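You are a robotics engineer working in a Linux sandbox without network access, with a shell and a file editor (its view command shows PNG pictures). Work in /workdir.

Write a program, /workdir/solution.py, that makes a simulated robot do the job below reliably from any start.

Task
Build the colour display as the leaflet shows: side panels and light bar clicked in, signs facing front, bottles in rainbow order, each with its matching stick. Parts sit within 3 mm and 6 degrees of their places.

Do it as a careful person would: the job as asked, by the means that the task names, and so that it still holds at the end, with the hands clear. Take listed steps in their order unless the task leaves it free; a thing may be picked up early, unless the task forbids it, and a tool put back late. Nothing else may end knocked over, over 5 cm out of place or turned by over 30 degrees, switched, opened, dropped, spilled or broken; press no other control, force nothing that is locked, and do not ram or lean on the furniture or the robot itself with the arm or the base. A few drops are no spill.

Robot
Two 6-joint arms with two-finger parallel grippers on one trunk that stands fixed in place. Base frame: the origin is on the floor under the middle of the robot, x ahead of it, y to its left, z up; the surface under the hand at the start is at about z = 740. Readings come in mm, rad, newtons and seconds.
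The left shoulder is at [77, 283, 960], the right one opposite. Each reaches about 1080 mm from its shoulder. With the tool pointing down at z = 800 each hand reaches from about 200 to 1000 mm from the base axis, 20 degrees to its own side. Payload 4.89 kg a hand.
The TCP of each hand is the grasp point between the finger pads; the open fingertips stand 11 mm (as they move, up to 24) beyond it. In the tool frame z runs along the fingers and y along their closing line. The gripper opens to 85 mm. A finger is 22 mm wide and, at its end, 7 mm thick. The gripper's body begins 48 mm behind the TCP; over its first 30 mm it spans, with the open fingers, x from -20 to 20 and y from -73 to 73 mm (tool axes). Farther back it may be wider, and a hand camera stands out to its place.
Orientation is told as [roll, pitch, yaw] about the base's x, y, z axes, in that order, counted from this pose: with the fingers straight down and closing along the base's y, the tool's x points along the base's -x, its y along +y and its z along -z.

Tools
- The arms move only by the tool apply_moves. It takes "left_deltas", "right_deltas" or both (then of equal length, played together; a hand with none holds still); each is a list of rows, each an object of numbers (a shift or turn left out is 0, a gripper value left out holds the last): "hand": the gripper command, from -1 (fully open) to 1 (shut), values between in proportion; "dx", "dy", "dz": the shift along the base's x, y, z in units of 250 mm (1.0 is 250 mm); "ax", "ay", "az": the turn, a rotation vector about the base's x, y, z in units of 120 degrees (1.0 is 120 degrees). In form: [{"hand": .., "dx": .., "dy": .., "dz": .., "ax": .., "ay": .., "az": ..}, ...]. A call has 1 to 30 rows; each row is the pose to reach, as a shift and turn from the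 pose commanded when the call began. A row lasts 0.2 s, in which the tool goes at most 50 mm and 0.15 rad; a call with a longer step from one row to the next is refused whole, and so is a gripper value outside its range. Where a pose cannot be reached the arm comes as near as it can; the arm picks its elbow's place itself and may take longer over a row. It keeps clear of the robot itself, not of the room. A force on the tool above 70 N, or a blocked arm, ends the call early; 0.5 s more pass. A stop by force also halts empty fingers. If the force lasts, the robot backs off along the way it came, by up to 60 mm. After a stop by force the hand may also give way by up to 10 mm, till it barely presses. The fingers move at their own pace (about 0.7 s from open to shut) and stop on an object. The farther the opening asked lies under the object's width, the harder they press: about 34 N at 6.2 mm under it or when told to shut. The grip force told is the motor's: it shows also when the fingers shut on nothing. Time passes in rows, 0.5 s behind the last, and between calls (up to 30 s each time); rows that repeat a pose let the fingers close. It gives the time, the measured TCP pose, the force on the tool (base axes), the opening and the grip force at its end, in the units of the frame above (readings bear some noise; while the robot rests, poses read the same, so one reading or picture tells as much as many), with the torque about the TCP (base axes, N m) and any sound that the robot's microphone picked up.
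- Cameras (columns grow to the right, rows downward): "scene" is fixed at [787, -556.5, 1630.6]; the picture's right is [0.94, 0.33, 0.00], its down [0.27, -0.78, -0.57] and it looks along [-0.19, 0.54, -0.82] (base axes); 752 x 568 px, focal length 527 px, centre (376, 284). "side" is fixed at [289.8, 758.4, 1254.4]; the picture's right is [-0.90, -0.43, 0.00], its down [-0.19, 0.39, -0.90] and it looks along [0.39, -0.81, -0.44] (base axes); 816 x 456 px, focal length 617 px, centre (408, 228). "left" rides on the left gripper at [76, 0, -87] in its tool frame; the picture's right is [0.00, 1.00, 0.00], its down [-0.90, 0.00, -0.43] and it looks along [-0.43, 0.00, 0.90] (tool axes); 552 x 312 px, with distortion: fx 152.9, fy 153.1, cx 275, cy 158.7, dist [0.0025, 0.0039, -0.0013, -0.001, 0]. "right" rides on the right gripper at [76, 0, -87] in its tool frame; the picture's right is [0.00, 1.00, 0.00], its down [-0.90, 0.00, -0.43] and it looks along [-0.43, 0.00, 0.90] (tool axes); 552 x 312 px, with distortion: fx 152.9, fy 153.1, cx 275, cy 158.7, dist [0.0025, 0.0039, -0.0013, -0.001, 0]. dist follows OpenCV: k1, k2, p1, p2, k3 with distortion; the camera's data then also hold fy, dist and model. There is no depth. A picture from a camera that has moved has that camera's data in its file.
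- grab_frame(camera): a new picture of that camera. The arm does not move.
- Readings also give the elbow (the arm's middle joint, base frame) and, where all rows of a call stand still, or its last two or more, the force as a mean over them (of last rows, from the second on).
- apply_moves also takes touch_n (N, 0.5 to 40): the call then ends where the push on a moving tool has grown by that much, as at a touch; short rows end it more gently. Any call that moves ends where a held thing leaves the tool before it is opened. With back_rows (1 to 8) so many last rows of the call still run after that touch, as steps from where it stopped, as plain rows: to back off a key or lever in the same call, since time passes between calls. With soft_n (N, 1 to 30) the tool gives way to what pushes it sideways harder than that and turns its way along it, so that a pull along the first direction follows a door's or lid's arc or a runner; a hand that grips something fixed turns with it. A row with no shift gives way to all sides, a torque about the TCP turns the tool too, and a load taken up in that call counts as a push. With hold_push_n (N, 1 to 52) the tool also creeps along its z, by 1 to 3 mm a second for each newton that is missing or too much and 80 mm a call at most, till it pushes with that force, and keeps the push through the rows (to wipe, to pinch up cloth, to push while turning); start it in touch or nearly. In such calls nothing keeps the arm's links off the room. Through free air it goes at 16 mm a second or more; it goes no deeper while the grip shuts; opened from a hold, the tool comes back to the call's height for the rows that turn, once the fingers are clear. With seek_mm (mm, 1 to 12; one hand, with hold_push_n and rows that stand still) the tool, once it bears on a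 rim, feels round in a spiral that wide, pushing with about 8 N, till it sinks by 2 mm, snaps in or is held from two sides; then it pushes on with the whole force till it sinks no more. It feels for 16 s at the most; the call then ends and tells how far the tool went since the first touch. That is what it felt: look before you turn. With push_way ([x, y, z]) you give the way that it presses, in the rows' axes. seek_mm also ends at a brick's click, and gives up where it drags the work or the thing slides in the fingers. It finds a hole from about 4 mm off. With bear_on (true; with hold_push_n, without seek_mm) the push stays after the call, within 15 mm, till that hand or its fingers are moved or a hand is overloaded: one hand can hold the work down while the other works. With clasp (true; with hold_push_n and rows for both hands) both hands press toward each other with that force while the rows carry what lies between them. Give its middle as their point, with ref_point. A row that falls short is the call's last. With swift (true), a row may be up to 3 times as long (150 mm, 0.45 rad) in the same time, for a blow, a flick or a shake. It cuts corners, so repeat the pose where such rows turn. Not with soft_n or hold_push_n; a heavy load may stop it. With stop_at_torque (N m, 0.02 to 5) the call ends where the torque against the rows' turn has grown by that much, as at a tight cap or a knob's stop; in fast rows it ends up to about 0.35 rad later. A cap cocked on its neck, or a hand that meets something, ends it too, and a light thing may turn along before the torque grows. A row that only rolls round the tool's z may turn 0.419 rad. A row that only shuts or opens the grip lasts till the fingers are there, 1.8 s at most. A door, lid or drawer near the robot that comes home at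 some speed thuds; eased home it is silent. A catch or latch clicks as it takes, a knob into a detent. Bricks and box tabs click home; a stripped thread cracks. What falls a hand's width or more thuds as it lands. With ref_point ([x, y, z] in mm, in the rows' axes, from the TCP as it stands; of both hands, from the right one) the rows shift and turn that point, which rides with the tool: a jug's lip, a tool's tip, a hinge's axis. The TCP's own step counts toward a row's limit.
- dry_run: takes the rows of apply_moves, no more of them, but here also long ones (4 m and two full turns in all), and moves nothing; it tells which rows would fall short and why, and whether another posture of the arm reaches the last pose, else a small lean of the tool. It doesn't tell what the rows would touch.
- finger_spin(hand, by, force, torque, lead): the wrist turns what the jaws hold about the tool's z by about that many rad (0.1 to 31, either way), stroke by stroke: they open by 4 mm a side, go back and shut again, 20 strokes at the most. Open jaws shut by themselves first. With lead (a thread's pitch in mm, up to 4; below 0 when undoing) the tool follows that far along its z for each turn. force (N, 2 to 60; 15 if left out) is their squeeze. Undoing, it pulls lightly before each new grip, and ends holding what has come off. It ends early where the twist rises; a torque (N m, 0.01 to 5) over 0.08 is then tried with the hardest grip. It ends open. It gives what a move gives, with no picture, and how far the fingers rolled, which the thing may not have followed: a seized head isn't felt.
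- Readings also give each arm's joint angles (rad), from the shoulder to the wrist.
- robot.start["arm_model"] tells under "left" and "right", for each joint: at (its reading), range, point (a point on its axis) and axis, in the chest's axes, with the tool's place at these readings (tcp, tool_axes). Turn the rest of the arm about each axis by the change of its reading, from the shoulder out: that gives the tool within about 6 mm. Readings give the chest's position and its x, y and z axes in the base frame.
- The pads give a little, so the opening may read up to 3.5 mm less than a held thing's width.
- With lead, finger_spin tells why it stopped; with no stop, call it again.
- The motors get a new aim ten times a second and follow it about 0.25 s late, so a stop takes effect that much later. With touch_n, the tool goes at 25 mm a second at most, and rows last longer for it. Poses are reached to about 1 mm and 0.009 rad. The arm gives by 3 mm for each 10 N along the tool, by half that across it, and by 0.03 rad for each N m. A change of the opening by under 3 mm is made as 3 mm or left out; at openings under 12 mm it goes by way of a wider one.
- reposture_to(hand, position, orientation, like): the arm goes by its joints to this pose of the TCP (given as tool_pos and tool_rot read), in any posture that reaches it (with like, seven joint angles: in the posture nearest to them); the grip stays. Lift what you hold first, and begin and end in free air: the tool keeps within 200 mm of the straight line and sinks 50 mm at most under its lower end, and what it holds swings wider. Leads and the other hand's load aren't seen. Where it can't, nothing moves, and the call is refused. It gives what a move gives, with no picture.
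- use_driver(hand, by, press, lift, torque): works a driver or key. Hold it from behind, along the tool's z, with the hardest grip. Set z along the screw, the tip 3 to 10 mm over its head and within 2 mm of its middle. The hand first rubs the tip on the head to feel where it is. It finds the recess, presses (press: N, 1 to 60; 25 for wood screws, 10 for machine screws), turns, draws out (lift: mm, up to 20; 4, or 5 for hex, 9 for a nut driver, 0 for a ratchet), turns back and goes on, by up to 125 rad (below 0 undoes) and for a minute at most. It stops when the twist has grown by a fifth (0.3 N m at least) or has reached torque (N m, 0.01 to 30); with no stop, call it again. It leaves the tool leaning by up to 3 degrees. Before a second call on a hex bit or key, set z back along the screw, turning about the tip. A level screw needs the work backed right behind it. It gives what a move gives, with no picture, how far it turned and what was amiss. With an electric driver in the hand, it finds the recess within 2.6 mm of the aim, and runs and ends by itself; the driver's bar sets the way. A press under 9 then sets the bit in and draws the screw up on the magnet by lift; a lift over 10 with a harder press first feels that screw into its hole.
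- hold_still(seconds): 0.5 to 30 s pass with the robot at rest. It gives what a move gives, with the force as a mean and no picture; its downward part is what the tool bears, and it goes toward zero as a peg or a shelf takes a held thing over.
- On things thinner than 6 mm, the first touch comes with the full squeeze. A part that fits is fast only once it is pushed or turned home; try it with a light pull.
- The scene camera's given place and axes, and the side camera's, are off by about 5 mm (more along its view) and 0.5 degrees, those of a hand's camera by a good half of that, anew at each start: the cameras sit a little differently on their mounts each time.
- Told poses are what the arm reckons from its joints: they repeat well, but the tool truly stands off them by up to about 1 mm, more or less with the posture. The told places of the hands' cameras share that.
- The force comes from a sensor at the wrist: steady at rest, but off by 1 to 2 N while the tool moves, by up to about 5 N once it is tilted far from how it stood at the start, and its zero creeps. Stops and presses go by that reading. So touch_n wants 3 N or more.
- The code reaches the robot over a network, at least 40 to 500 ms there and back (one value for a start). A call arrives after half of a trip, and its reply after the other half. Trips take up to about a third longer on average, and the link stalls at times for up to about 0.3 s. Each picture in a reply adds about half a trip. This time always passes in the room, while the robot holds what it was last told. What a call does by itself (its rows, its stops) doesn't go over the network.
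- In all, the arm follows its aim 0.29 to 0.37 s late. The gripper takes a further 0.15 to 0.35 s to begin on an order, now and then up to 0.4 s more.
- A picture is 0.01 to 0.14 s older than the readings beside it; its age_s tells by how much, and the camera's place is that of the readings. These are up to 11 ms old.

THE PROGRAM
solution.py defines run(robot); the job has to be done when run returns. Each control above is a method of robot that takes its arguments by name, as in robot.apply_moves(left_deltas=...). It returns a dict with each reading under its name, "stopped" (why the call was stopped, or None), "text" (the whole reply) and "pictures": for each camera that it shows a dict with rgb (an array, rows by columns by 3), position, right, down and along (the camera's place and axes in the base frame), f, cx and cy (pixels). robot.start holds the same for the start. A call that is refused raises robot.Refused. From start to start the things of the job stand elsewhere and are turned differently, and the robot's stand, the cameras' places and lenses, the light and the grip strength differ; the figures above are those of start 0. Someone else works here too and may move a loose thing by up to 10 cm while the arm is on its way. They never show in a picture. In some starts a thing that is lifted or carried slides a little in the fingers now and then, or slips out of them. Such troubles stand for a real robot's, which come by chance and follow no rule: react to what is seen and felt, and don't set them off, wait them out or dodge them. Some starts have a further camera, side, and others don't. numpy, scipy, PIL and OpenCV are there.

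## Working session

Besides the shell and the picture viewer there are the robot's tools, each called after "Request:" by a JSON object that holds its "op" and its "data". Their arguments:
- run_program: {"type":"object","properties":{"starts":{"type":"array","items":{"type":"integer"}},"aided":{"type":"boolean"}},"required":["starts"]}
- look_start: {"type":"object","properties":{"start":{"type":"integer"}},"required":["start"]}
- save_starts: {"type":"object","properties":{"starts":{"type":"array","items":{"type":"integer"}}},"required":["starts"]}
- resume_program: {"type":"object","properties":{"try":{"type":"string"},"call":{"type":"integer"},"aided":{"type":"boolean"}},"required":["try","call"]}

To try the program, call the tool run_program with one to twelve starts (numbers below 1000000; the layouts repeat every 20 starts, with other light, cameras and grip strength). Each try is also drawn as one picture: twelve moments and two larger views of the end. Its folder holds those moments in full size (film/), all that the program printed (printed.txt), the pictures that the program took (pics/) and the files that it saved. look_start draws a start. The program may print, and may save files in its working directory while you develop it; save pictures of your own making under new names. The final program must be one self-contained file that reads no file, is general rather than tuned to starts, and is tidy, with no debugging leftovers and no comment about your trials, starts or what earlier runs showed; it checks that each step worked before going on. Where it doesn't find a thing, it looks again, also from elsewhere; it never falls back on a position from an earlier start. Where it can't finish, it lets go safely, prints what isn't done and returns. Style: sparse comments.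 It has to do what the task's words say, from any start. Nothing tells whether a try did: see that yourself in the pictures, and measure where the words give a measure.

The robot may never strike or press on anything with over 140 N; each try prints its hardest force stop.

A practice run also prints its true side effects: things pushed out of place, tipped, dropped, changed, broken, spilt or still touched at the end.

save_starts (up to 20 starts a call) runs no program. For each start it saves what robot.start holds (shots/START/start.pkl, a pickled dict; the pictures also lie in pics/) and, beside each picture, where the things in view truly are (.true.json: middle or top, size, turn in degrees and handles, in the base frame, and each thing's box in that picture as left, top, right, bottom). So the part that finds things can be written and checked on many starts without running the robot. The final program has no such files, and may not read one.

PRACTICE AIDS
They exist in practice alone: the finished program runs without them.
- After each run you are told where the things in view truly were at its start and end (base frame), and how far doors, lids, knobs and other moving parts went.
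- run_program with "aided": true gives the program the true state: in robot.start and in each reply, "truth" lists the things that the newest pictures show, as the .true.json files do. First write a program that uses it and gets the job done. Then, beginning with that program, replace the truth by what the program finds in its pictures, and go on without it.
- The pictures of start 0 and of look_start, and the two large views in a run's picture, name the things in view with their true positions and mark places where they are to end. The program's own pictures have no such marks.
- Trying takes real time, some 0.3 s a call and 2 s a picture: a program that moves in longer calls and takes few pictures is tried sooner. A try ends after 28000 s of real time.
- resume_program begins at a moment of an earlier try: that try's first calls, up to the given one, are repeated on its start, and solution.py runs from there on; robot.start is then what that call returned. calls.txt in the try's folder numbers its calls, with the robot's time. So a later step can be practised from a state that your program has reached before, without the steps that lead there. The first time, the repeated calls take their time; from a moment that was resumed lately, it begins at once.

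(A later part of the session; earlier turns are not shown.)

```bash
    def g(s,*a,**k):
        if before: before(s,*a,**k)
        r=f(s,*a,**k)
        if after: after(r,s,*a,**k)
        return r
    setattr(cls,name,g)
def truth(r):
    held=[tname(h.part) for h in ST['job'].hands if h.part] if ST['job'] else []
    for t in r.get('truth') or []:
        o=ST['truth'].get(t['name'])
        if o and t['name'] not in held and (norm(np.subtract(o['centre'],t['centre']))>2.5 or abs(o['tilt']-t['tilt'])>2): log('  MOVED',t['name'],np.subtract(t['centre'],o['centre']),t['yaw'],t['tilt'])
        ST['truth'][t['name']]=t
def onread(s,r):
    ST['t']=r['t']; s.F=np.array(r[s.side+'_wrist_force']); truth(r)
    x=[l[:110] for l in r['text'].split('\n') if not l.startswith(('left','right','chest','t:')) and 'as much as was asked' not in l]
    if x and r['t']: log('  SAYS',s.side,*x)
wrap(Hand,'read',before=onread)
def rel(p): return e6(inv(ST['job'].base.pose)@p.pose) if p.pose is not None else None
_view=Job.view
def view(s,hand,reply=None):
    reply=reply or s.robot.grab_frame(camera=hand.side); truth(reply)
    p=dict(reply['pictures'][hand.side]); p.update(name=len(SH),cam=hand.side,tp=hand.pose[:3,3],tR=hand.pose[:3,:3],w=hand.width,hands={g.side:(g.pose,g.width) for g in s.hands},truth=list(ST['truth'].values()),t=ST['t'],poses={q.name:q.pose for q in [s.base]+s.parts},mounts={g.side:(g.mount,g.balance) for g in s.hands})
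    SH.append(p); v=_view(s,hand,reply); v.name=p['name']; return v
Job.view=view
_refine=refine
def refine(shape,T,views,*a,**k):
    r=_refine(shape,T,views,*a,**k); who=[f.name for f in traceback.extract_stack() if f.name[0]!='<' and f.name!='g'][-2]
    log('    fit',who,shape.solids[0].colour,[v.name for v in views][:4],e6(inv(T)@r[0]),'%.2f'%r[1]); return r
wrap(Job,'calibrate',lambda r,s,h:log('CAL',h.side,e6(s.base.pose),e6(h.mount),h.balance,h.dazzled))
wrap(Job,'spot',lambda r,s,p,v,f:log('SPOT',p.name,r,rel(p),err(p)))
wrap(Evidence,'search',lambda r,s,*a:log('    search',[(e6(T).round().tolist(),round(float(q),2)) for T,q in r[:3]]))
wrap(Job,'mount',before=lambda s,p:log('MOUNT',p.name,rel(p)))
wrap(Job,'seek',before=lambda s,p:log('SEEK',p.name))
wrap(Job,'check',lambda r,s,p,v:log('  CHECK',p.name,r,e6(inv(p.seat)@p.pose),err(p)))
wrap(Hand,'close_on',lambda r,s,p,g,w:log('  GRIP',s.side,p.name,s.width,s.F,e6(g@DOWN),err(p)))
wrap(Hand,'let_go',before=lambda s,*a:s.part and log('  LETGO',s.part.name,e6(inv(s.part.seat)@s.part.pose),s.F,err(s.part)))
wrap(Hand,'press',lambda r,s,f:log('  PRESS',f,s.F,s.pose[:3,3]))
wrap(Hand,'reaches',lambda r,s,*p:r or log('  NOREACH',s.side,[e6(T@DOWN).round().tolist() for T in (p[0],p[-1])]))
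wrap(Hand,'arrived',lambda r,s,g:r or log('  OFF',s.side,e6(g@DOWN),*gap(g,s.pose)))
wrap(Job,'lower',lambda r,s,h,o,st:log('  DAB',h.part.name,o,e6(inv(h.part.seat)@h.part.pose),h.F,err(h.part)))
wrap(Job,'inspect_grip',lambda r,s,h:log('  INSPECT',h.part.name,e6(h.grip@DOWN),err(h.part)))
wrap(Job,'build',before=lambda s:ST.update(job=s))
_free=Job.free_hands
def free(s): log('TROUBLE',traceback.format_exc().strip().split('\n')[-1][:200],[f.name for f in traceback.extract_tb(__import__('sys').exc_info()[2]) if f.name!='g']); _free(s)
Job.free_hands=free
_run=run
def run(robot):
    try: _run(robot)
    finally: log('CPU',time.process_time()); pickle.dump(SH,open('shots.pkl','wb'))
E
cd ../dev; cat > mk.sh <<'E'
cd /workdir; cat src/[a-y]_*.py $@ > solution.py; python3 -m py_compile solution.py; wc -l solution.py; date
E
cat > t.py <<'E'
import time; t=time.time()
from h import *
print(time.time()-t,len(gripper(14).skin),len(BACKDROP.skin),time.time()-t)
from vis import start
s=start(0); print([k for k in s]); print(repr(s['text'][:80]),s.get('stopped'))
class R:
    start=s
    class Refused(Exception): pass
j=Job(R); j.base.pose=pose([697,0,749]); h=j.hands[0]
h.follow=lambda p,e: print(np.array([e6(T@DOWN) for T in p]).round().tolist())
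t=time.time(); j.travel(h,pose([700,100,850],yaw=90)@DOWN); print(time.time()-t)
for p in j.parts:
    if 'bottle' in p.name: p.pose=j.base.pose@pose([*BOT[p.name.split()[0]],0])
    elif 'stick' not in p.name and 'front' not in p.name: p.pose=p.seat
h.part=j.parts[6]; h.grip=h.part.grips[0]; h.aim=moved(h.part.pose@h.grip,20*UP); h.width=15
t=time.time(); j.travel(h,j.hover(h)); print(time.time()-t)
E
python3 t.py
```

```text
0.5064353942871094 24607 165831 0.5460696220397949
['stopped', 'text', 't', 'left_tool_pos', 'left_tool_rot', 'left_wrist_force', 'left_torque', 'left_width', 'left_grasp_force', 'left_joint angles', 'left_elbow', 'right_tool_pos', 'right_tool_rot', 'right_wrist_force', 'right_torque', 'right_width', 'right_grasp_force', 'right_joint angles', 'right_elbow', 'chest position', 'chest axes', 'pictures', 'arm_model']
't: 0.0\nleft_tool_pos: [635.1, 354.8, 1069.8]\nleft_tool_rot: [0.0, 0.0, 0.0]\nleft' None
[[635.0, 355.0, 1070.0, 0.0, 0.0, 0.0], [635.0, 355.0, 1070.0, 0.0, 0.0, 0.0], [640.0, 337.0, 1062.0, 0.0, 0.0, 6.0], [644.0, 320.0, 1047.0, 0.0, 0.0, 12.0], [649.0, 302.0, 1032.0, 0.0, 0.0, 19.0], [653.0, 285.0, 1017.0, 0.0, 0.0, 25.0], [657.0, 267.0, 1002.0, 0.0, 0.0, 31.0], [662.0, 249.0, 986.0, 0.0, 0.0, 37.0], [666.0, 232.0, 971.0, 0.0, 0.0, 43.0], [671.0, 214.0, 956.0, 0.0, 0.0, 50.0], [675.0, 197.0, 941.0, 0.0, 0.0, 56.0], [680.0, 179.0, 926.0, 0.0, 0.0, 62.0], [684.0, 162.0, 911.0, 0.0, 0.0, 68.0], [689.0, 144.0, 895.0, 0.0, 0.0, 74.0], [693.0, 126.0, 880.0, 0.0, 0.0, 81.0], [698.0, 109.0, 865.0, 0.0, 0.0, 87.0], [700.0, 100.0, 858.0, 0.0, 0.0, 90.0], [700.0, 100.0, 858.0, 0.0, 0.0, 90.0], [700.0, 100.0, 850.0, 0.0, 0.0, 90.0], [700.0, 100.0, 850.0, 0.0, 0.0, 90.0]]
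0.15307927131652832
[[640.0, 290.0, 838.0, 0.0, -10.0, 0.0], [640.0, 290.0, 838.0, 0.0, -10.0, 0.0], [606.0, 290.0, 838.0, 0.0, -10.0, 0.0], [572.0, 290.0, 838.0, 0.0, -10.0, 0.0], [564.0, 259.0, 851.0, 0.0, -10.0, 0.0], [579.0, 228.0, 861.0, 0.0, -10.0, 0.0], [594.0, 197.0, 870.0, 0.0, -10.0, 0.0], [608.0, 166.0, 880.0, 0.0, -10.0, 0.0], [623.0, 136.0, 890.0, 0.0, -10.0, 0.0], [637.0, 105.0, 900.0, 0.0, -10.0, 0.0], [652.0, 74.0, 910.0, 0.0, -10.0, 0.0], [666.0, 43.0, 919.0, 0.0, -10.0, 0.0], [681.0, 12.0, 926.0, 0.0, -10.0, 0.0], [715.0, 12.0, 926.0, 0.0, -10.0, 0.0], [726.0, 12.0, 926.0, 0.0, -10.0, 0.0], [726.0, 12.0, 926.0, 0.0, -10.0, 0.0], [726.0, 12.0, 926.0, 0.0, -10.0, 0.0], [726.0, 12.0, 926.0, 0.0, -10.0, 0.0]]
0.23466229438781738
```

```bash
cd /workdir && ls src dev && wc -l src/* && cat src/a_geo.py src/b_kit.py
```

```text
dev:
ba.npy
ba.py
cal4.py
e1.py
e2.py
e3.py
h.py
lib0.py
lib1.py
m0.py
mk.sh
t.py
vis.py

src:
a_geo.py
b_kit.py
c_vis.py
d_hand.py
e_job.py
z_dev.py
  165 src/a_geo.py
  150 src/b_kit.py
  258 src/c_vis.py
  139 src/d_hand.py
  502 src/e_job.py
   64 src/z_dev.py
 1278 total
"""Builds the colour display in the order of its leaflet.

Lengths are in mm, poses are 4x4 matrices. A part's frame has its origin under
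the middle of its foot, x toward the back of the display and z up.
"""
from functools import lru_cache
from itertools import product

import cv2
import numpy as np
from numpy.linalg import inv, norm
from scipy import ndimage
from scipy.spatial import ConvexHull
from scipy.spatial.transform import Rotation

UP = np.array([0.0, 0.0, 1.0])
DOWN = np.diag([-1.0, 1.0, -1.0, 1.0])


class Failed(Exception):
    """A step did not work."""


# ---------------------------------------------------------------- poses

def pose(at=(0, 0, 0), roll=0, pitch=0, yaw=0):
    T = np.eye(4)
    T[:3, :3] = Rotation.from_euler("xyz", [roll, pitch, yaw], degrees=True).as_matrix()
    T[:3, 3] = at
    return T


def moved(T, shift=(0, 0, 0), turn=(0, 0, 0)):
    """T shifted, and turned about its own origin, in the outer frame's axes."""
    T = T.copy()
    T[:3, 3] += shift
    T[:3, :3] = Rotation.from_rotvec(turn).as_matrix() @ T[:3, :3]
    return T


def gap(A, B):
    """The shift and the turn that lead from A to B."""
    return B[:3, 3] - A[:3, 3], Rotation.from_matrix(B[:3, :3] @ A[:3, :3].T).as_rotvec()


def nudge(x):
    """Poses from shifts and rotation vectors in degrees."""
    T = np.tile(np.eye(4), (*x.shape[:-1], 1, 1))
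    T[..., :3, :3] = Rotation.from_rotvec(np.radians(x[..., 3:6])).as_matrix()
    T[..., :3, 3] = x[..., :3]
    return T


def apply(T, points):
    return np.asarray(points) @ T[:3, :3].T + T[:3, 3]


def heading(T):
    return np.degrees(np.arctan2(T[1, 0] - T[0, 1], T[0, 0] + T[1, 1]))


def tilt(T):
    return np.degrees(np.arccos(np.clip(T[2, 2], -1, 1)))


def unit(v):
    return v / (norm(v, axis=-1, keepdims=True) + 1e-9)


def dot(a, b):
    return (a * b).sum(-1)


# ---------------------------------------------------------------- shapes

class Solid:
    """A convex piece of one colour. Edge samples hold point, direction and both faces' normals."""

    def __init__(self, colour, points):
        self.colour = colour
        hull = ConvexHull(np.array(points, float))
        self.corners = hull.points[hull.vertices]
        self.faces = hull.points[hull.simplices]
        self.planes = np.unique(hull.equations.round(5), axis=0)
        edges = []
        for i, (corners, others) in enumerate(zip(hull.simplices, hull.neighbors)):
            for k, j in enumerate(others):
                n, m = hull.equations[[i, j], :3]
                if j > i and n @ m < 0.9999:
                    edges += edge(*hull.points[np.delete(corners, k)], n, m)
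        self.edges = np.array(edges)


def edge(a, b, n, m):
    count = int(np.ceil(min(norm(b - a) / 2, 8 + norm(b - a) / 6)))
    return [(a + (b - a) * (i + 0.5) / count, unit(b - a), n, m) for i in range(count)]


def grid(xs, ys, zs):
    return np.stack(np.meshgrid(xs, ys, zs), -1).reshape(-1, 3).astype(float)


def box(colour, xs, ys, zs):
    return Solid(colour, grid(xs, ys, zs))


def slab(colour, depth, width, zs):
    return box(colour, (-depth / 2, depth / 2), (-width / 2, width / 2), zs)


def circle(x, y, r, z, count=20):
    turns = np.arange(count) * 2 * np.pi / count
    return [(x + r * np.cos(a), y + r * np.sin(a), z) for a in turns]


def oblong(x, y, depth, width, z):
    return [(x + a * depth / 2, y + b * width / 2, z) for a, b in ((1, 1), (-1, 1), (-1, -1), (1, -1))]


def turned(colour, profile, y=0):
    return Solid(colour, [p for r, z in profile for p in circle(0, y, r, z)])


def plate(depth, width, height, r):
    corners = oblong(0, 0, depth - 2 * r, width - 2 * r, 0)
    return Solid("white", [p for x, y, _ in corners for z in (0, height) for p in circle(x, y, r, z, 12)])


class Shape:
    """Convex solids, the outlines of holes in their top, and marks to know it by.

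    A mark is a colour, a weight (below 0 where that colour must not show) and points.
    """

    def __init__(self, solids, marks=(), holes=()):
        self.solids, self.marks = solids, marks
        rims = []
        for outline in map(np.array, holes):
            for a, b in zip(outline, np.roll(outline, -1, 0)):
                rims += edge(a, b, UP, np.cross(UP, unit(b - a)))
        self.rims = np.array(rims).reshape(-1, 4, 3)
        skin = []
        for a, b, c in np.concatenate([s.faces for s in solids]):
            u = np.linspace(0, 1, int(max(norm(b - a), norm(c - a)) / 2.5) + 2)[:, None, None]
            v = np.linspace(0, 1, int(norm(c - b) / 2.5) + 2)[:, None]
            skin.append((a + u * (b - a + v * (c - b))).reshape(-1, 3))
        skin = np.concatenate([s.corners for s in solids] + skin)
        self.skin = skin[np.unique(np.round(skin / 2) @ [1e6, 1e3, 1], return_index=True)[1]]


def fingertip(width):
    """How far the fingers reach beyond the TCP."""
    return np.sqrt(57.5 ** 2 - (width / 2 - 5.5) ** 2) - 33


@lru_cache(maxsize=None)
def gripper(width):
    h, t = width / 2, fingertip(width)
    finger = [(h, t), (h + 7, t), (h + 11, t - 6), (h + 11, t - 42), (h, t - 42)]
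    links = [(h, t - 39), (h + 13, t - 39), (h + 30, t - 46), (61 + h / 4, -62 - h / 2), (5, -80)]
    solids = [Solid(None, [(x, side * y, z) for y, z in outline for x in (-half, half)])
              for outline, half in ((finger, 11), (links, 19)) for side in (-1, 1)]
    return Shape(solids + [
        slab(None, 40, 44, (-80, -47)), turned(None, [(28, -60), (39, -80), (45, -200)]),
        box(None, (-56, -30), (-16, 16), (-120, -82)), box(None, (62, 102), (-24, 24), (-122, -80))])


# ---------------------------------------------------------------- the kit

UPPER = {"red": 82, "orange": 12, "yellow": -58}
LOWER = {"green": 117, "blue": 47, "purple": -23, "pink": -93}
STICK_ASIDE = -33


def across(half, count=2):
    return np.linspace(-half, half, count)


def tester_holes(x, row, z):
    return ([circle(x, y, 13.75, z) for y in row.values()]
            + [oblong(x, y + STICK_ASIDE, 3.6, 9, z) for y in row.values()])


def white_top(depth, width, z):
    x, y = depth / 2, width / 2
    return [("white", 1, grid(across(x - 5, 3), across(y - 5, 7), z)),
            ("white", -0.4, grid(across(x + 12), across(y - 20, 4), z)),
            ("white", -0.4, grid(across(x - 5, 3), across(y + 12), z))]


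BASE = Shape([plate(140, 290, 16, 8)], white_top(140, 290, 16),
             tester_holes(-26, LOWER, 16) + [oblong(-59, 0, 4.6, 181, 16)]
             + [oblong(40, y, 36.4, 6.4, 16) for y in (-128, 128)]
             + [circle(40, y, 3.2, 16, 8) for y in (-70, 70)])
SHELF = Shape([plate(56, 290, 14, 5)], white_top(56, 290, 14),
              tester_holes(-9, UPPER, 14) + [oblong(19, 0, 4.6, 121, 14)]
              + [oblong(0, y, 23, 7.2, 14) for y in (-128, 128)])
PANEL = Shape([slab("plum", 54, 6, (10, 68)), slab("plum", 35, 6, (0, 12)), slab("plum", 22, 6, (66, 80))],
              [("plum", 1, grid(across(24, 4), 0, (14, 30, 48, 65))), ("plum", 0.3, grid(across(8), 0, (72, 77))),
               ("plum", -0.4, grid(across(33), 0, (20, 40, 60, 78)))])
BAR = Shape([slab("cream", 15, 174, (17, 22)), slab("steel", 18, 180, (8, 18))]
            + [turned(None, [(2.5, 0), (2.5, 9)], y) for y in (-70, 70)], white_top(18, 180, 22))
HEADER = Shape([slab("plum", 4, 190, (11, 115)), slab("plum", 4, 120, (0, 13))],
               [("plum", 1, grid(-2, across(88, 9), 111)), ("plum", 0.5, grid(-2, (-90, -72, 72, 90), (80, 95)))]
               + [(colour, 0.2, grid(-2, 75 - 25 * i, (30, 55))) for i, colour in enumerate([*UPPER, *LOWER])])
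SIGN = Shape([slab("gold", 4, 180, (0, 28))],
             [("gold", 1, grid(0, across(86, 12), (12, 25))), ("gold", -0.4, grid(0, across(98), (12, 25))),
              ("gold", -0.3, grid(0, across(60, 3), 42))])


def bottle(colour):
    return Shape([turned(colour, [(12, 0), (13, 2), (13, 29), (11.7, 33.5), (8, 37)]),
                  turned("black", [(7.5, 38.5), (7, 70)])],
                 [(colour, 1, grid(across(7), across(7), (8, 18, 29))),
                  ("black", 0.6, grid(across(3), across(3), (44, 55, 66))),
                  (colour, -0.4, grid(across(17), across(17), 18))])


def stick(colour):
    outline = [(6.5, 52), (7, 60), (6.8, 68), (5.6, 74), (3.4, 77.7), (1, 79)]
    nail = [(x + 3.6 * (k * half / 7) ** 2, k * half, z)
            for half, z in outline for k in (-1, -0.6, 0, 0.6, 1) for x in (-1.25, 0)]
    return Shape([Solid(colour, nail), slab("ivory", 2.5, 8, (0, 52))],
                 [(colour, 1, grid(0.5, across(4, 3), (55, 61, 67, 73))),
                  ("white", 0.3, grid(0, across(1.5), (8, 20, 30, 40, 47))),
                  ("white", -0.15, grid(0, across(9), (8, 20, 30, 40))),
                  (colour, -0.4, grid(0, across(12), (56, 70))), (colour, -0.4, grid(0, across(3), (42, 88)))])


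def grips(at, yaws, pitches, beyond):
    """Tool poses in a part's frame that pinch it at a point so far beyond the TCP."""
    return [pose(at, pitch=pitch, yaw=yaw) @ DOWN @ pose((0, 0, -beyond)) for pitch in pitches for yaw in yaws]


class Part:
    holder = 0       # how deep it stands in its holder
    stand = 0        # its foot's height over the board there
    turns = range(-90, 90, 6)
    alike = (0,)     # turns about z that leave it the same
    leans = (0,)     # pitches at which it may rest in a slot
    play = (1.5, 1.5, 2)
    clicks = False
    lean_in = 0      # pitch at which it is put in
    sink = 6         # how far under its seat it is pushed while feeling for it
    pinches = ()     # where to take it when it has fallen: a frame whose y is the closing line, and a width

    def __init__(self, name, shape, on, seat, depth):
        self.name, self.shape, self.on, self.place, self.depth = name, shape, on, pose(seat), depth
        self.pose = None
        self.middle = (shape.skin.min(0) + shape.skin.max(0)) / 2

    @property
    def seat(self):
        return self.on.pose @ self.place

    def in_seat(self):
        return norm(gap(self.seat, self.pose)[0]) < 3 and tilt(self.pose) < 12

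    def straight(self):
        return self.in_seat() and (len(self.leans) == 1 or tilt(self.pose) < 3)


class Panel(Part):
    holder, stand, width, clicks, alike = 10, 1.5, 6, True, (0, 180)
    grips = grips((0, 0, 62), (0,), (-10, -22), 12)
    pinches = [(pose((0, 0, 24), yaw=90), 54)]


class Bar(Part):
    stand, width, clicks, alike, play = 3, 18, True, (0, 180), (0.4, 1, 2)
    grips = grips((0, 0, 13), (90, -90), (0,), 22)
    pinches = [(pose((0, y, 14), **turn), width) for y in (-48, 48)
               for turn, width in (({"roll": 90}, 14), ({"yaw": 90}, 18))]


class Shelf(Part):
    width, turns, play = 56, range(0, 360, 6), (0.1, 0.1, 2)
    grips = grips((0, 0, 7), (90, -90), (0,), 15.3)


class Header(Part):
    holder, stand, width, turns, leans, play = 11, 1.5, 4, range(0, 360, 8), (0, -6.5, 6.5), (0.3, 2, 1.5)
    grips = grips((0, 0, 103), (90, -90), (0,), 12)


class Sign(Part):
    holder, stand, width, play, lean_in, sink = 10, 0, 4, (0.3, 1.5, 1.5), -4, -2.5
    grips = grips((0, 0, 24), (90, -90), (0,), 21)
    pinches = [(pose((0, y, 14), roll=90), 28) for y in (-48, 48)]


class Bottle(Part):
    holder, width, turns, play = 6, 15, (0,), (0.3, 0.3, 0)
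    alike = (0, 30, -30, 60, -60, 90, -90)
    grips = grips((0, 0, 57), (0,), (-10, -22), 12)
    pinches = [(pose((0, 0, 14), yaw=yaw), 26) for yaw in range(0, 180, 10)]


class Stick(Part):
    holder, width, turns, leans, lean_in = 16, 14, (0,), (0, -6, 6), -1.3
    grips = grips((1.5, 0, 66), (0,), (-10, -22), 12)
    pinches = [(pose((0, 0, 20)), 8)]


def leaflet(base):
    """The parts in the order in which they go on."""
    shelf = Shelf("shelf", SHELF, base, (40, 0, 74), 12)
    parts = [Panel("right side panel", PANEL, base, (40, -128, 6), 10),
             Panel("left side panel", PANEL, base, (40, 128, 6), 10),
             Bar("light bar", BAR, base, (40, 0, 8), 8),
             shelf, Header("header sign", HEADER, shelf, (19, 0, 4), 10)]
    for row, on, x, z in ((UPPER, shelf, -9, 5), (LOWER, base, -26, 7)):
        parts += [Bottle(c + " bottle", bottle(c), on, (x, y, z), 9) for c, y in row.items()]
        parts += [Stick(c + " stick", stick(c), on, (x, y + STICK_ASIDE, z), 9) for c, y in row.items()]
    return parts + [Sign("front sign", SIGN, base, (-59, 0, 8), 8)]
```

```bash
cd /workdir && cat src/c_vis.py src/d_hand.py
```

```text
# ---------------------------------------------------------------- seeing

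# hue, its spread, least saturation, least and most brightness
TINTS = {
    "red": (356, 10, 0.5, 25, 999), "orange": (19, 10, 0.56, 45, 999), "yellow": (51, 12, 0.52, 60, 999),
    "green": (133, 28, 0.32, 20, 999), "blue": (226, 14, 0.46, 30, 999), "purple": (272, 18, 0.36, 25, 999),
    "pink": (328, 20, 0.22, 90, 999), "plum": (326, 16, 0.3, 25, 240), "gold": (40, 12, 0.56, 30, 999),
}


def ramp(value, middle, width):
    return np.clip(0.5 + (value - middle) / width, 0, 1)


def sample(image, uv, outside=0.0, method=cv2.INTER_LINEAR):
    flat = uv.reshape(-1, 2).astype(np.float32)
    rows = np.resize(flat, (len(flat) // 1024 + 1, 1024, 2))
    out = cv2.remap(image, rows, None, method, borderValue=outside)
    return out.reshape(-1, *image.shape[2:])[:len(flat)].reshape(*uv.shape[:-1], *image.shape[2:])


class View:
    """A picture from a hand's camera, with the grippers as they stood."""

    def __init__(self, picture, hand, grippers):
        self.hand, self.grippers = hand, grippers
        self.rgb = np.asarray(picture["rgb"], np.float32)
        self.told = pose(picture["position"])
        self.told[:3, :3] = Rotation.from_matrix(
            np.array([picture[k] for k in ("right", "down", "along")]).T).as_matrix()
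        self.focal = np.array([picture["f"], picture.get("fy", picture["f"])])
        self.centre = np.array([picture["cx"], picture["cy"]]) - 0.5
        self.dist = picture.get("dist", [0] * 5)
        self.dazzled = (self.rgb.min(2) > 245).mean() > 0.25
        self.maps = {}

    @property
    def pose(self):
        return self.told @ self.hand.mount

    def pixels(self, points):
        """Where points given in the camera's frame show."""
        k1, k2, p1, p2, k3 = self.dist
        x, y = (np.clip(points[..., i] / np.maximum(points[..., 2], 1e-3), -2.5, 2.5) for i in (0, 1))
        r = x * x + y * y
        s = np.maximum(1 + r * (k1 + r * (k2 + r * k3)), 0.8) + 2 * (p1 * y + p2 * x)
        return np.stack([x * s + p2 * r, y * s + p1 * r], -1) * self.focal + self.centre

    def project(self, points):
        return self.pixels(apply(inv(self.pose), points))

    def likeness(self, colour):
        """For each pixel, from 0 to 1, how much it looks like that colour."""
        if colour not in self.maps:
            rgb = cv2.GaussianBlur(self.rgb, (0, 0), 0.6) * np.float32(self.hand.balance)
            hue, sat, value = cv2.split(cv2.cvtColor(rgb, cv2.COLOR_RGB2HSV))
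            if colour in TINTS:
                middle, spread, pale, dark, bright = TINTS[colour]
                like = (ramp(spread, abs((hue - middle + 180) % 360 - 180), 6) * ramp(sat, pale, 0.16)
                        * ramp(value, dark, 20) * ramp(bright, value, 40))
                if colour == "pink":
                    like *= ramp(0.6, sat, 0.12)
            elif colour == "black":
                like = ramp(60, value, 40)
            else:
                like = ramp(0.26, sat, 0.12) * ramp(rgb[..., 0] / np.percentile(rgb.min(2), 98), 0.7, 0.16)
            self.maps[colour] = like.astype(np.float32)
        return self.maps[colour]

    def cover(self, things, margin):
        mask = np.zeros(self.rgb.shape[:2], np.uint8)
        for shape, T in things:
            for solid in shape.solids:
                points = apply(inv(self.pose) @ T, solid.corners)
                if points[:, 2].min() > 3:
                    cv2.fillConvexPoly(mask, cv2.convexHull(self.pixels(points).round().astype(np.int32)), 1)
        return cv2.dilate(mask, np.ones((2 * margin + 1,) * 2, np.uint8)) > 0


def hidden(points, eye, solid, margin):
    """Which points the solid, grown by the margin, hides from the eye."""
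    normals, offsets = solid.planes[:, :3], solid.planes[:, 3] - margin
    start, rate = normals @ eye + offsets, (points - eye) @ normals.T
    if start.max() < 0:
        return np.zeros(len(points), bool)
    cross = -start / np.where(abs(rate) < 1e-9, 1e-9, rate)
    return np.where(rate <= -1e-9, cross, 0).max(1) < np.where(rate > -1e-9, cross, 1).min(1).clip(max=1)


def outline(view, shape, T, others):
    """The shape's edge samples that this view should show: colour, point, direction, way out."""
    eye = apply(inv(T), view.pose[:3, 3])
    groups = []
    for solid in shape.solids:
        point, along, n, m = solid.edges.transpose(1, 0, 2)
        a, b = dot(n, unit(eye - point)), dot(m, unit(eye - point))
        keep = a * b < 0
        if solid.colour == "white":
            keep &= np.where(a > 0, n[:, 2], m[:, 2]) > 0.9
        if solid.colour:
            groups.append((solid, point[keep], along[keep], unit(n + m)[keep]))
    if len(shape.rims):
        groups.append((shape.solids[0], shape.rims[:, 0], shape.rims[:, 1], shape.rims[:, 3]))
    screens = [(*o, 1.5) for o in others] + [(*g, 2) for g in view.grippers]
    for owner, point, along, out in groups:
        uv = view.project(apply(T, point))
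        keep = ((uv > 6) & (uv < np.array(view.rgb.shape[1::-1]) - 7)).all(1)
        for solid in shape.solids:
            if solid is not owner:
                keep &= ~hidden(point, eye, solid, 0.3 if solid.colour == owner.colour else -0.3)
        for screen, S, margin in screens:
            local, local_eye = apply(inv(S) @ T, point), apply(inv(S), view.pose[:3, 3])
            for solid in screen.solids:
                keep[keep] = ~hidden(local[keep], local_eye, solid, margin)
        if keep.any():
            yield owner.colour, point[keep], along[keep], out[keep]


def find_edges(view, samples, C, reach):
    """Seeks each sample's edge within reach (pixels); C leads from the shape's frame to the camera's."""
    steps = np.arange(-reach - 2.5, reach + 2.51, 0.25)
    found = [np.zeros((0, 8))]
    for colour, point, along, out in samples:
        uv = view.pixels(apply(C, point))
        tangent = unit(view.pixels(apply(C, point + 0.1 * along)) - uv)
        normal = tangent[:, ::-1] * [1, -1]
        normal *= np.sign(dot(view.pixels(apply(C, point + 0.1 * out)) - uv, normal))[:, None]
        line = uv[:, None] + steps[:, None] * normal[:, None]
        rgb = sum(sample(view.rgb, line + k * tangent[:, None], method=cv2.INTER_CUBIC) for k in (-0.7, 0, 0.7)) / 3
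        slope = -4 * ndimage.gaussian_filter1d(rgb, 2, axis=1, order=1)[:, 8:-8]
        if colour == "white":
            strength = slope.mean(2)
        else:
            strength = dot(slope, unit(rgb[:, 6:-10] - rgb[:, 16:])) / 1.7
        merit = strength * np.exp(-0.4 * (steps[8:-8] / reach) ** 2)
        if colour in TINTS or colour == "black":
            like = sample(view.likeness(colour), line)
            merit *= np.clip(np.maximum(like[:, :-16], like[:, 4:-12]) - 0.7 * like[:, 16:], 0.2, 1)
        rows, best = np.arange(len(uv)), merit[:, 1:-1].argmax(1) + 1
        for _ in range(3):
            best = np.clip(best + np.stack([strength[rows, best + k] for k in (-1, 0, 1)]).argmax(0) - 1,
                           1, merit.shape[1] - 2)
        a, b, c = (strength[rows, best + k] for k in (-1, 0, 1))
        offset = steps[8 + best] + np.clip(0.125 * (a - c) / (a - 2 * b + c - 1e-6), -0.2, 0.2)
        weight = ramp(merit[rows, best], 6, 8) * (b >= a) * (b >= c)
        found.append(np.c_[point, uv + offset[:, None] * normal, normal, weight])
    return np.concatenate(found)


def fit(views, samples, placing, spread, reaches):
    """Finds the x (prior: 0 +- spread) for which placing(x), one matrix a view, lays the samples on edges.

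    Gives x and the share of the samples that then lie on one.
    """
    spread = np.append(spread, 0.3) + 1e-4
    x = np.zeros(len(spread))

    def misses(x):
        # the last unknown is how much blur fattens the thing
        return np.concatenate([dot(v.pixels(apply(C, e[:, :3])) - e[:, 3:5], e[:, 5:7]) + x[-1]
                               for v, C, e in zip(views, placing(x[:-1]), edges)])

    for reach in reaches:
        edges = [find_edges(v, s, C, reach) for v, s, C in zip(views, samples, placing(x[:-1]))]
        trust = np.concatenate(edges)[:, 7]
        miss = misses(x)
        slopes = np.stack([(misses(x + d) - miss) / 1e-3 for d in 1e-3 * np.eye(len(x))], 1)
        for _ in range(4):
            weight = 3 * trust / (1 + (miss / (0.25 * reach)) ** 2)
            x = x - np.linalg.solve(slopes.T * weight @ slopes + np.diag(spread ** -2),
                                    slopes.T @ (weight * miss) + x / spread ** 2)
            miss = misses(x)
    return x[:-1], (trust * (abs(miss) < 0.8)).sum() / (len(miss) + 5)


def refine(shape, T, views, others, spread, about=None, reaches=(4, 2.5, 1.5, 1.5)):
    """Fits a pose to the pictures' edges; spread (mm, degrees) is in the axes of the frame `about`."""
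    about = T if about is None else about
    cameras = [inv(v.pose) @ about for v in views]
    rest = inv(about) @ T
    samples = [list(outline(v, shape, T, others)) for v in views]
    x, share = fit(views, samples, lambda x: np.array(cameras) @ nudge(x) @ rest, spread, reaches)
    return about @ nudge(x) @ rest, share


def calibrate(hand, views, T):
    """Finds how the camera truly sits on the hand, and the base's pose with it."""
    for reaches in ((7, 5, 4), (3, 2, 1.5, 1.5)):
        cameras = np.array([inv(v.pose) @ T for v in views])
        samples = [list(outline(v, BASE, T, [])) for v in views]
        x, share = fit(views, samples, lambda x: inv(nudge(x[:6])) @ cameras @ nudge(x[6:]),
                       [4, 4, 4, 0.5, 0.5, 0.5, 8, 8, 8, 0, 0, 3], reaches)
        hand.mount, T = hand.mount @ nudge(x[:6]), T @ nudge(x[6:])
    top = apply(T, BASE.marks[0][2])
    white = np.concatenate([sample(v.rgb, v.project(top)) for v in views])
    white = np.median(white[white.min(1) > 120], axis=0)
    hand.balance = white.mean() / white
    return T, share


class Evidence:
    """Rates poses of a shape by its marks' colours. What grippers and known things cover doesn't count."""

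    def __init__(self, shape, views, others):
        self.shape, self.views, self.maps = shape, views, {}
        for view, colour in product(views, {mark[0] for mark in shape.marks}):
            alike = [o for o in others if colour == "white" or o[0].solids[0].colour != "white"]
            free = ~(view.cover(view.grippers, 2) | view.cover(alike, 1))
            if view.dazzled:
                free = free * (0 if colour == "white" else 0.3)
            self.maps[view, colour] = np.float32(np.dstack([view.likeness(colour) * free, free]))

    def seen(self, colour, points):
        """Summed likeness and summed weight at the points; near views count more."""
        total = 0
        for view in self.views:
            local = apply(inv(view.pose).astype(np.float32), points.astype(np.float32))
            weight = np.minimum(1, 220 ** 2 / dot(local, local))[..., None]
            total = total + weight * sample(self.maps[view, colour], view.pixels(local))
        return total

    def rate(self, poses):
        """About 1 for a perfect match, 0 for none."""
        score = 0
        for colour, weight, points in self.shape.marks:
            total = self.seen(colour, points @ poses[:, :3, :3].transpose(0, 2, 1) + poses[:, None, :3, 3]).mean(1)
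            score = score + weight * total[:, 0] / (total[:, 1] + 0.05 * len(self.views))
        return score / sum(max(mark[1], 0) for mark in self.shape.marks)

    def climb(self, T, spread, about=None):
        """The best pose near T, and its rating."""
        about = moved(T, T[:3, :3] @ self.shape.marks[0][2].mean(0)) if about is None else about
        rest, rng = inv(about) @ T, np.random.default_rng(0)
        middle, spread = np.zeros(6), np.array(spread, float)
        for _ in range(6):
            tries = middle + spread * rng.normal(size=(200, 6))
            best = tries[np.argsort(-self.rate(about @ nudge(tries) @ rest))[:25]]
            middle, spread = best.mean(0), 0.7 * best.std(0) + 0.3 * spread
        T = about @ nudge(middle) @ rest
        return T, self.rate(T[None])[0]

    def search(self, places, attitudes, spread):
        """Likely poses, best first; places are where the first mark's middle may be."""
        colour, _, points = self.shape.marks[0]
        total = self.seen(colour, places)
        likeness = total[:, 0] / (total[:, 1] + 0.1 * len(self.views))
        places = places[np.argsort(-likeness)[:np.clip((likeness > 0.4).sum(), 30, 60000 // len(attitudes))]]
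        poses = np.repeat(np.array(attitudes)[:, None], len(places), 1)
        poses[..., :3, 3] = places - poses[..., :3, :3] @ points.mean(0)
        scores = np.concatenate([self.rate(batch) for batch in poses])
        poses, found = poses.reshape(-1, 4, 4), []
        for _ in range(4):
            T = poses[scores.argmax()]
            found.append(self.climb(T, spread))
            scores[(norm(poses[:, :3, 3] - T[:3, 3], axis=1) < 20) & (poses[:, :3, 0] @ T[:3, 0] > 0)] = -1
        return sorted(found, key=lambda f: -f[1])


# ---------------------------------------------------------------- moving

def blend(A, B, share):
    """A tool pose between A and B, turning the way that keeps the wrist off its stop."""
    turns = [heading(T @ DOWN) for T in (A, B)]
    swings = [gap(pose(yaw=turn) @ DOWN, T)[1] for turn, T in zip(turns, (A, B))]
    at, turn, swing = ((1 - share) * a + share * b for a, b in ((A[:3, 3], B[:3, 3]), turns, swings))
    return moved(pose(at, yaw=turn) @ DOWN, turn=swing)


def line(A, B, step):
    shift, turn = gap(A, B)
    turn = max(norm(turn), np.radians(abs(heading(A @ DOWN) - heading(B @ DOWN))))
    count = int(np.ceil(max(norm(shift) / step, turn / 0.12, 1e-3)))
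    return [blend(A, B, i / count) for i in range(1, count + 1)]


class Ground:
    """Heights of the known things, seen from above."""

    CELL = 2.5

    def __init__(self, things, floor, margin):
        self.heights = np.full((480, 800), floor)
        for shape, T in things:
            points = apply(T, shape.skin)
            np.maximum.at(self.heights, self.cells(points), points[:, 2])
        self.heights = ndimage.maximum_filter(self.heights, 1 + 2 * round(margin / self.CELL))

    def cells(self, points):
        return tuple(np.clip((points[:, :2] + (0, 1000)) / self.CELL, 0, (479, 799)).astype(int).T)

    def lift(self, points):
        """How far the points must rise to be clear."""
        return (self.heights[self.cells(points)] - points[:, 2]).max()


class Hand:
    """One arm. `aim` is the pose last commanded, `grip` the tool's pose in the held part's frame."""

    def __init__(self, robot, side):
        self.robot, self.side = robot, side
        self.outward = 1 if side == "left" else -1
        self.shoulder = np.array(robot.start["arm_model"][side]["point"][0][:2])
        self.mount, self.balance, self.dazzled = np.eye(4), np.ones(3), False
        self.part, self.grip, self.clicked = None, None, False
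        self.read(robot.start)
        self.aim, self.opening = self.pose, 85

    def read(self, reply):
        self.pose = pose(reply[self.side + "_tool_pos"], *np.degrees(reply[self.side + "_tool_rot"])) @ DOWN
        self.width = reply[self.side + "_width"]
        self.joints = reply[self.side + "_joint angles"]
        heard = reply["text"].partition("heard")[2]
        self.clicked |= "snap" in heard or "click" in heard
        if self.part:
            self.part.pose = self.pose @ inv(self.grip)
            if self.width < 1.5 or "left the tool" in (reply["stopped"] or ""):
                self.part, self.aim = None, self.pose
                raise Failed("it left the fingers")

    def rows(self, path):
        keys = ("dx", "dy", "dz", "ax", "ay", "az", "hand")
        steps = [np.r_[shift / 250, np.degrees(turn) / 120, 1 - self.opening / 42.5]
                 for shift, turn in (gap(self.aim, T) for T in path)]
        return {self.side + "_deltas": [dict(zip(keys, step.tolist())) for step in steps]}

    def play(self, path, **options):
        """Runs along the poses; tells whether something stopped it."""
        for first in range(0, len(path), 30):
            piece = path[first:first + 30]
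            reply = self.robot.apply_moves(**self.rows(piece), **options)
            self.aim = piece[-1]
            self.read(reply)
            if reply["stopped"]:
                nearest = min(piece, key=lambda T: norm(gap(T, self.pose)[0]))
                self.aim = moved(nearest, UP * gap(nearest, self.pose)[0])
                return True
        return False

    def arrived(self, goal):
        shift, turn = gap(goal, self.pose)
        return norm(shift) < 1.8 and norm(turn) < 0.02

    def settle(self):
        """Makes the commanded pose known again after a contact or a shortfall."""
        goal = moved(self.pose, 3 * UP)
        angles = Rotation.from_matrix((goal @ DOWN)[:3, :3]).as_euler("xyz")
        try:
            reply = self.robot.reposture_to(hand=self.side, position=goal[:3, 3].tolist(),
                                            orientation=angles.tolist(), like=list(self.joints))
        except self.robot.Refused:
            self.aim = self.pose
        else:
            self.aim = goal
            self.read(reply)

    def follow(self, path, exact=True):
        if self.play(path):
            raise Failed("the arm was stopped on its way")
        if not self.arrived(path[-1]):
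            self.settle()
            if exact and (self.play(line(self.aim, path[-1], 20)) or not self.arrived(path[-1])):
                self.settle()
                raise Failed("it is out of reach")

    def shift(self, by, step=20, **options):
        return self.play(line(self.aim, moved(self.aim, by), step), **options)

    def feel(self, down, step=2.2):
        return self.shift(-down * UP, step, touch_n=4)

    def press(self, force):
        self.play([self.aim] * 8, hold_push_n=force, push_way=[0, 0, -1])
        self.aim = moved(self.aim, UP * (gap(self.aim, self.pose)[0] - 0.4 * force))

    def open(self, opening):
        self.opening = min(opening, 85)
        self.play([self.aim])

    def close_on(self, part, grip, width):
        self.open(0)
        if not max(width - 3.5, 1.5) < self.width < width + 2.5:
            self.open(max(width, self.width) + 12)
            raise Failed("the fingers didn't get it")
        self.part, self.grip = part, grip

    def let_go(self, clearance=10):
        self.part = None
        self.open(self.width + clearance)

    def reaches(self, *path):
        return "every row is in reach" in self.robot.dry_run(**self.rows(path))["text"]

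    @property
    def shape(self):
        return gripper(2 * round(self.width / 2))
```

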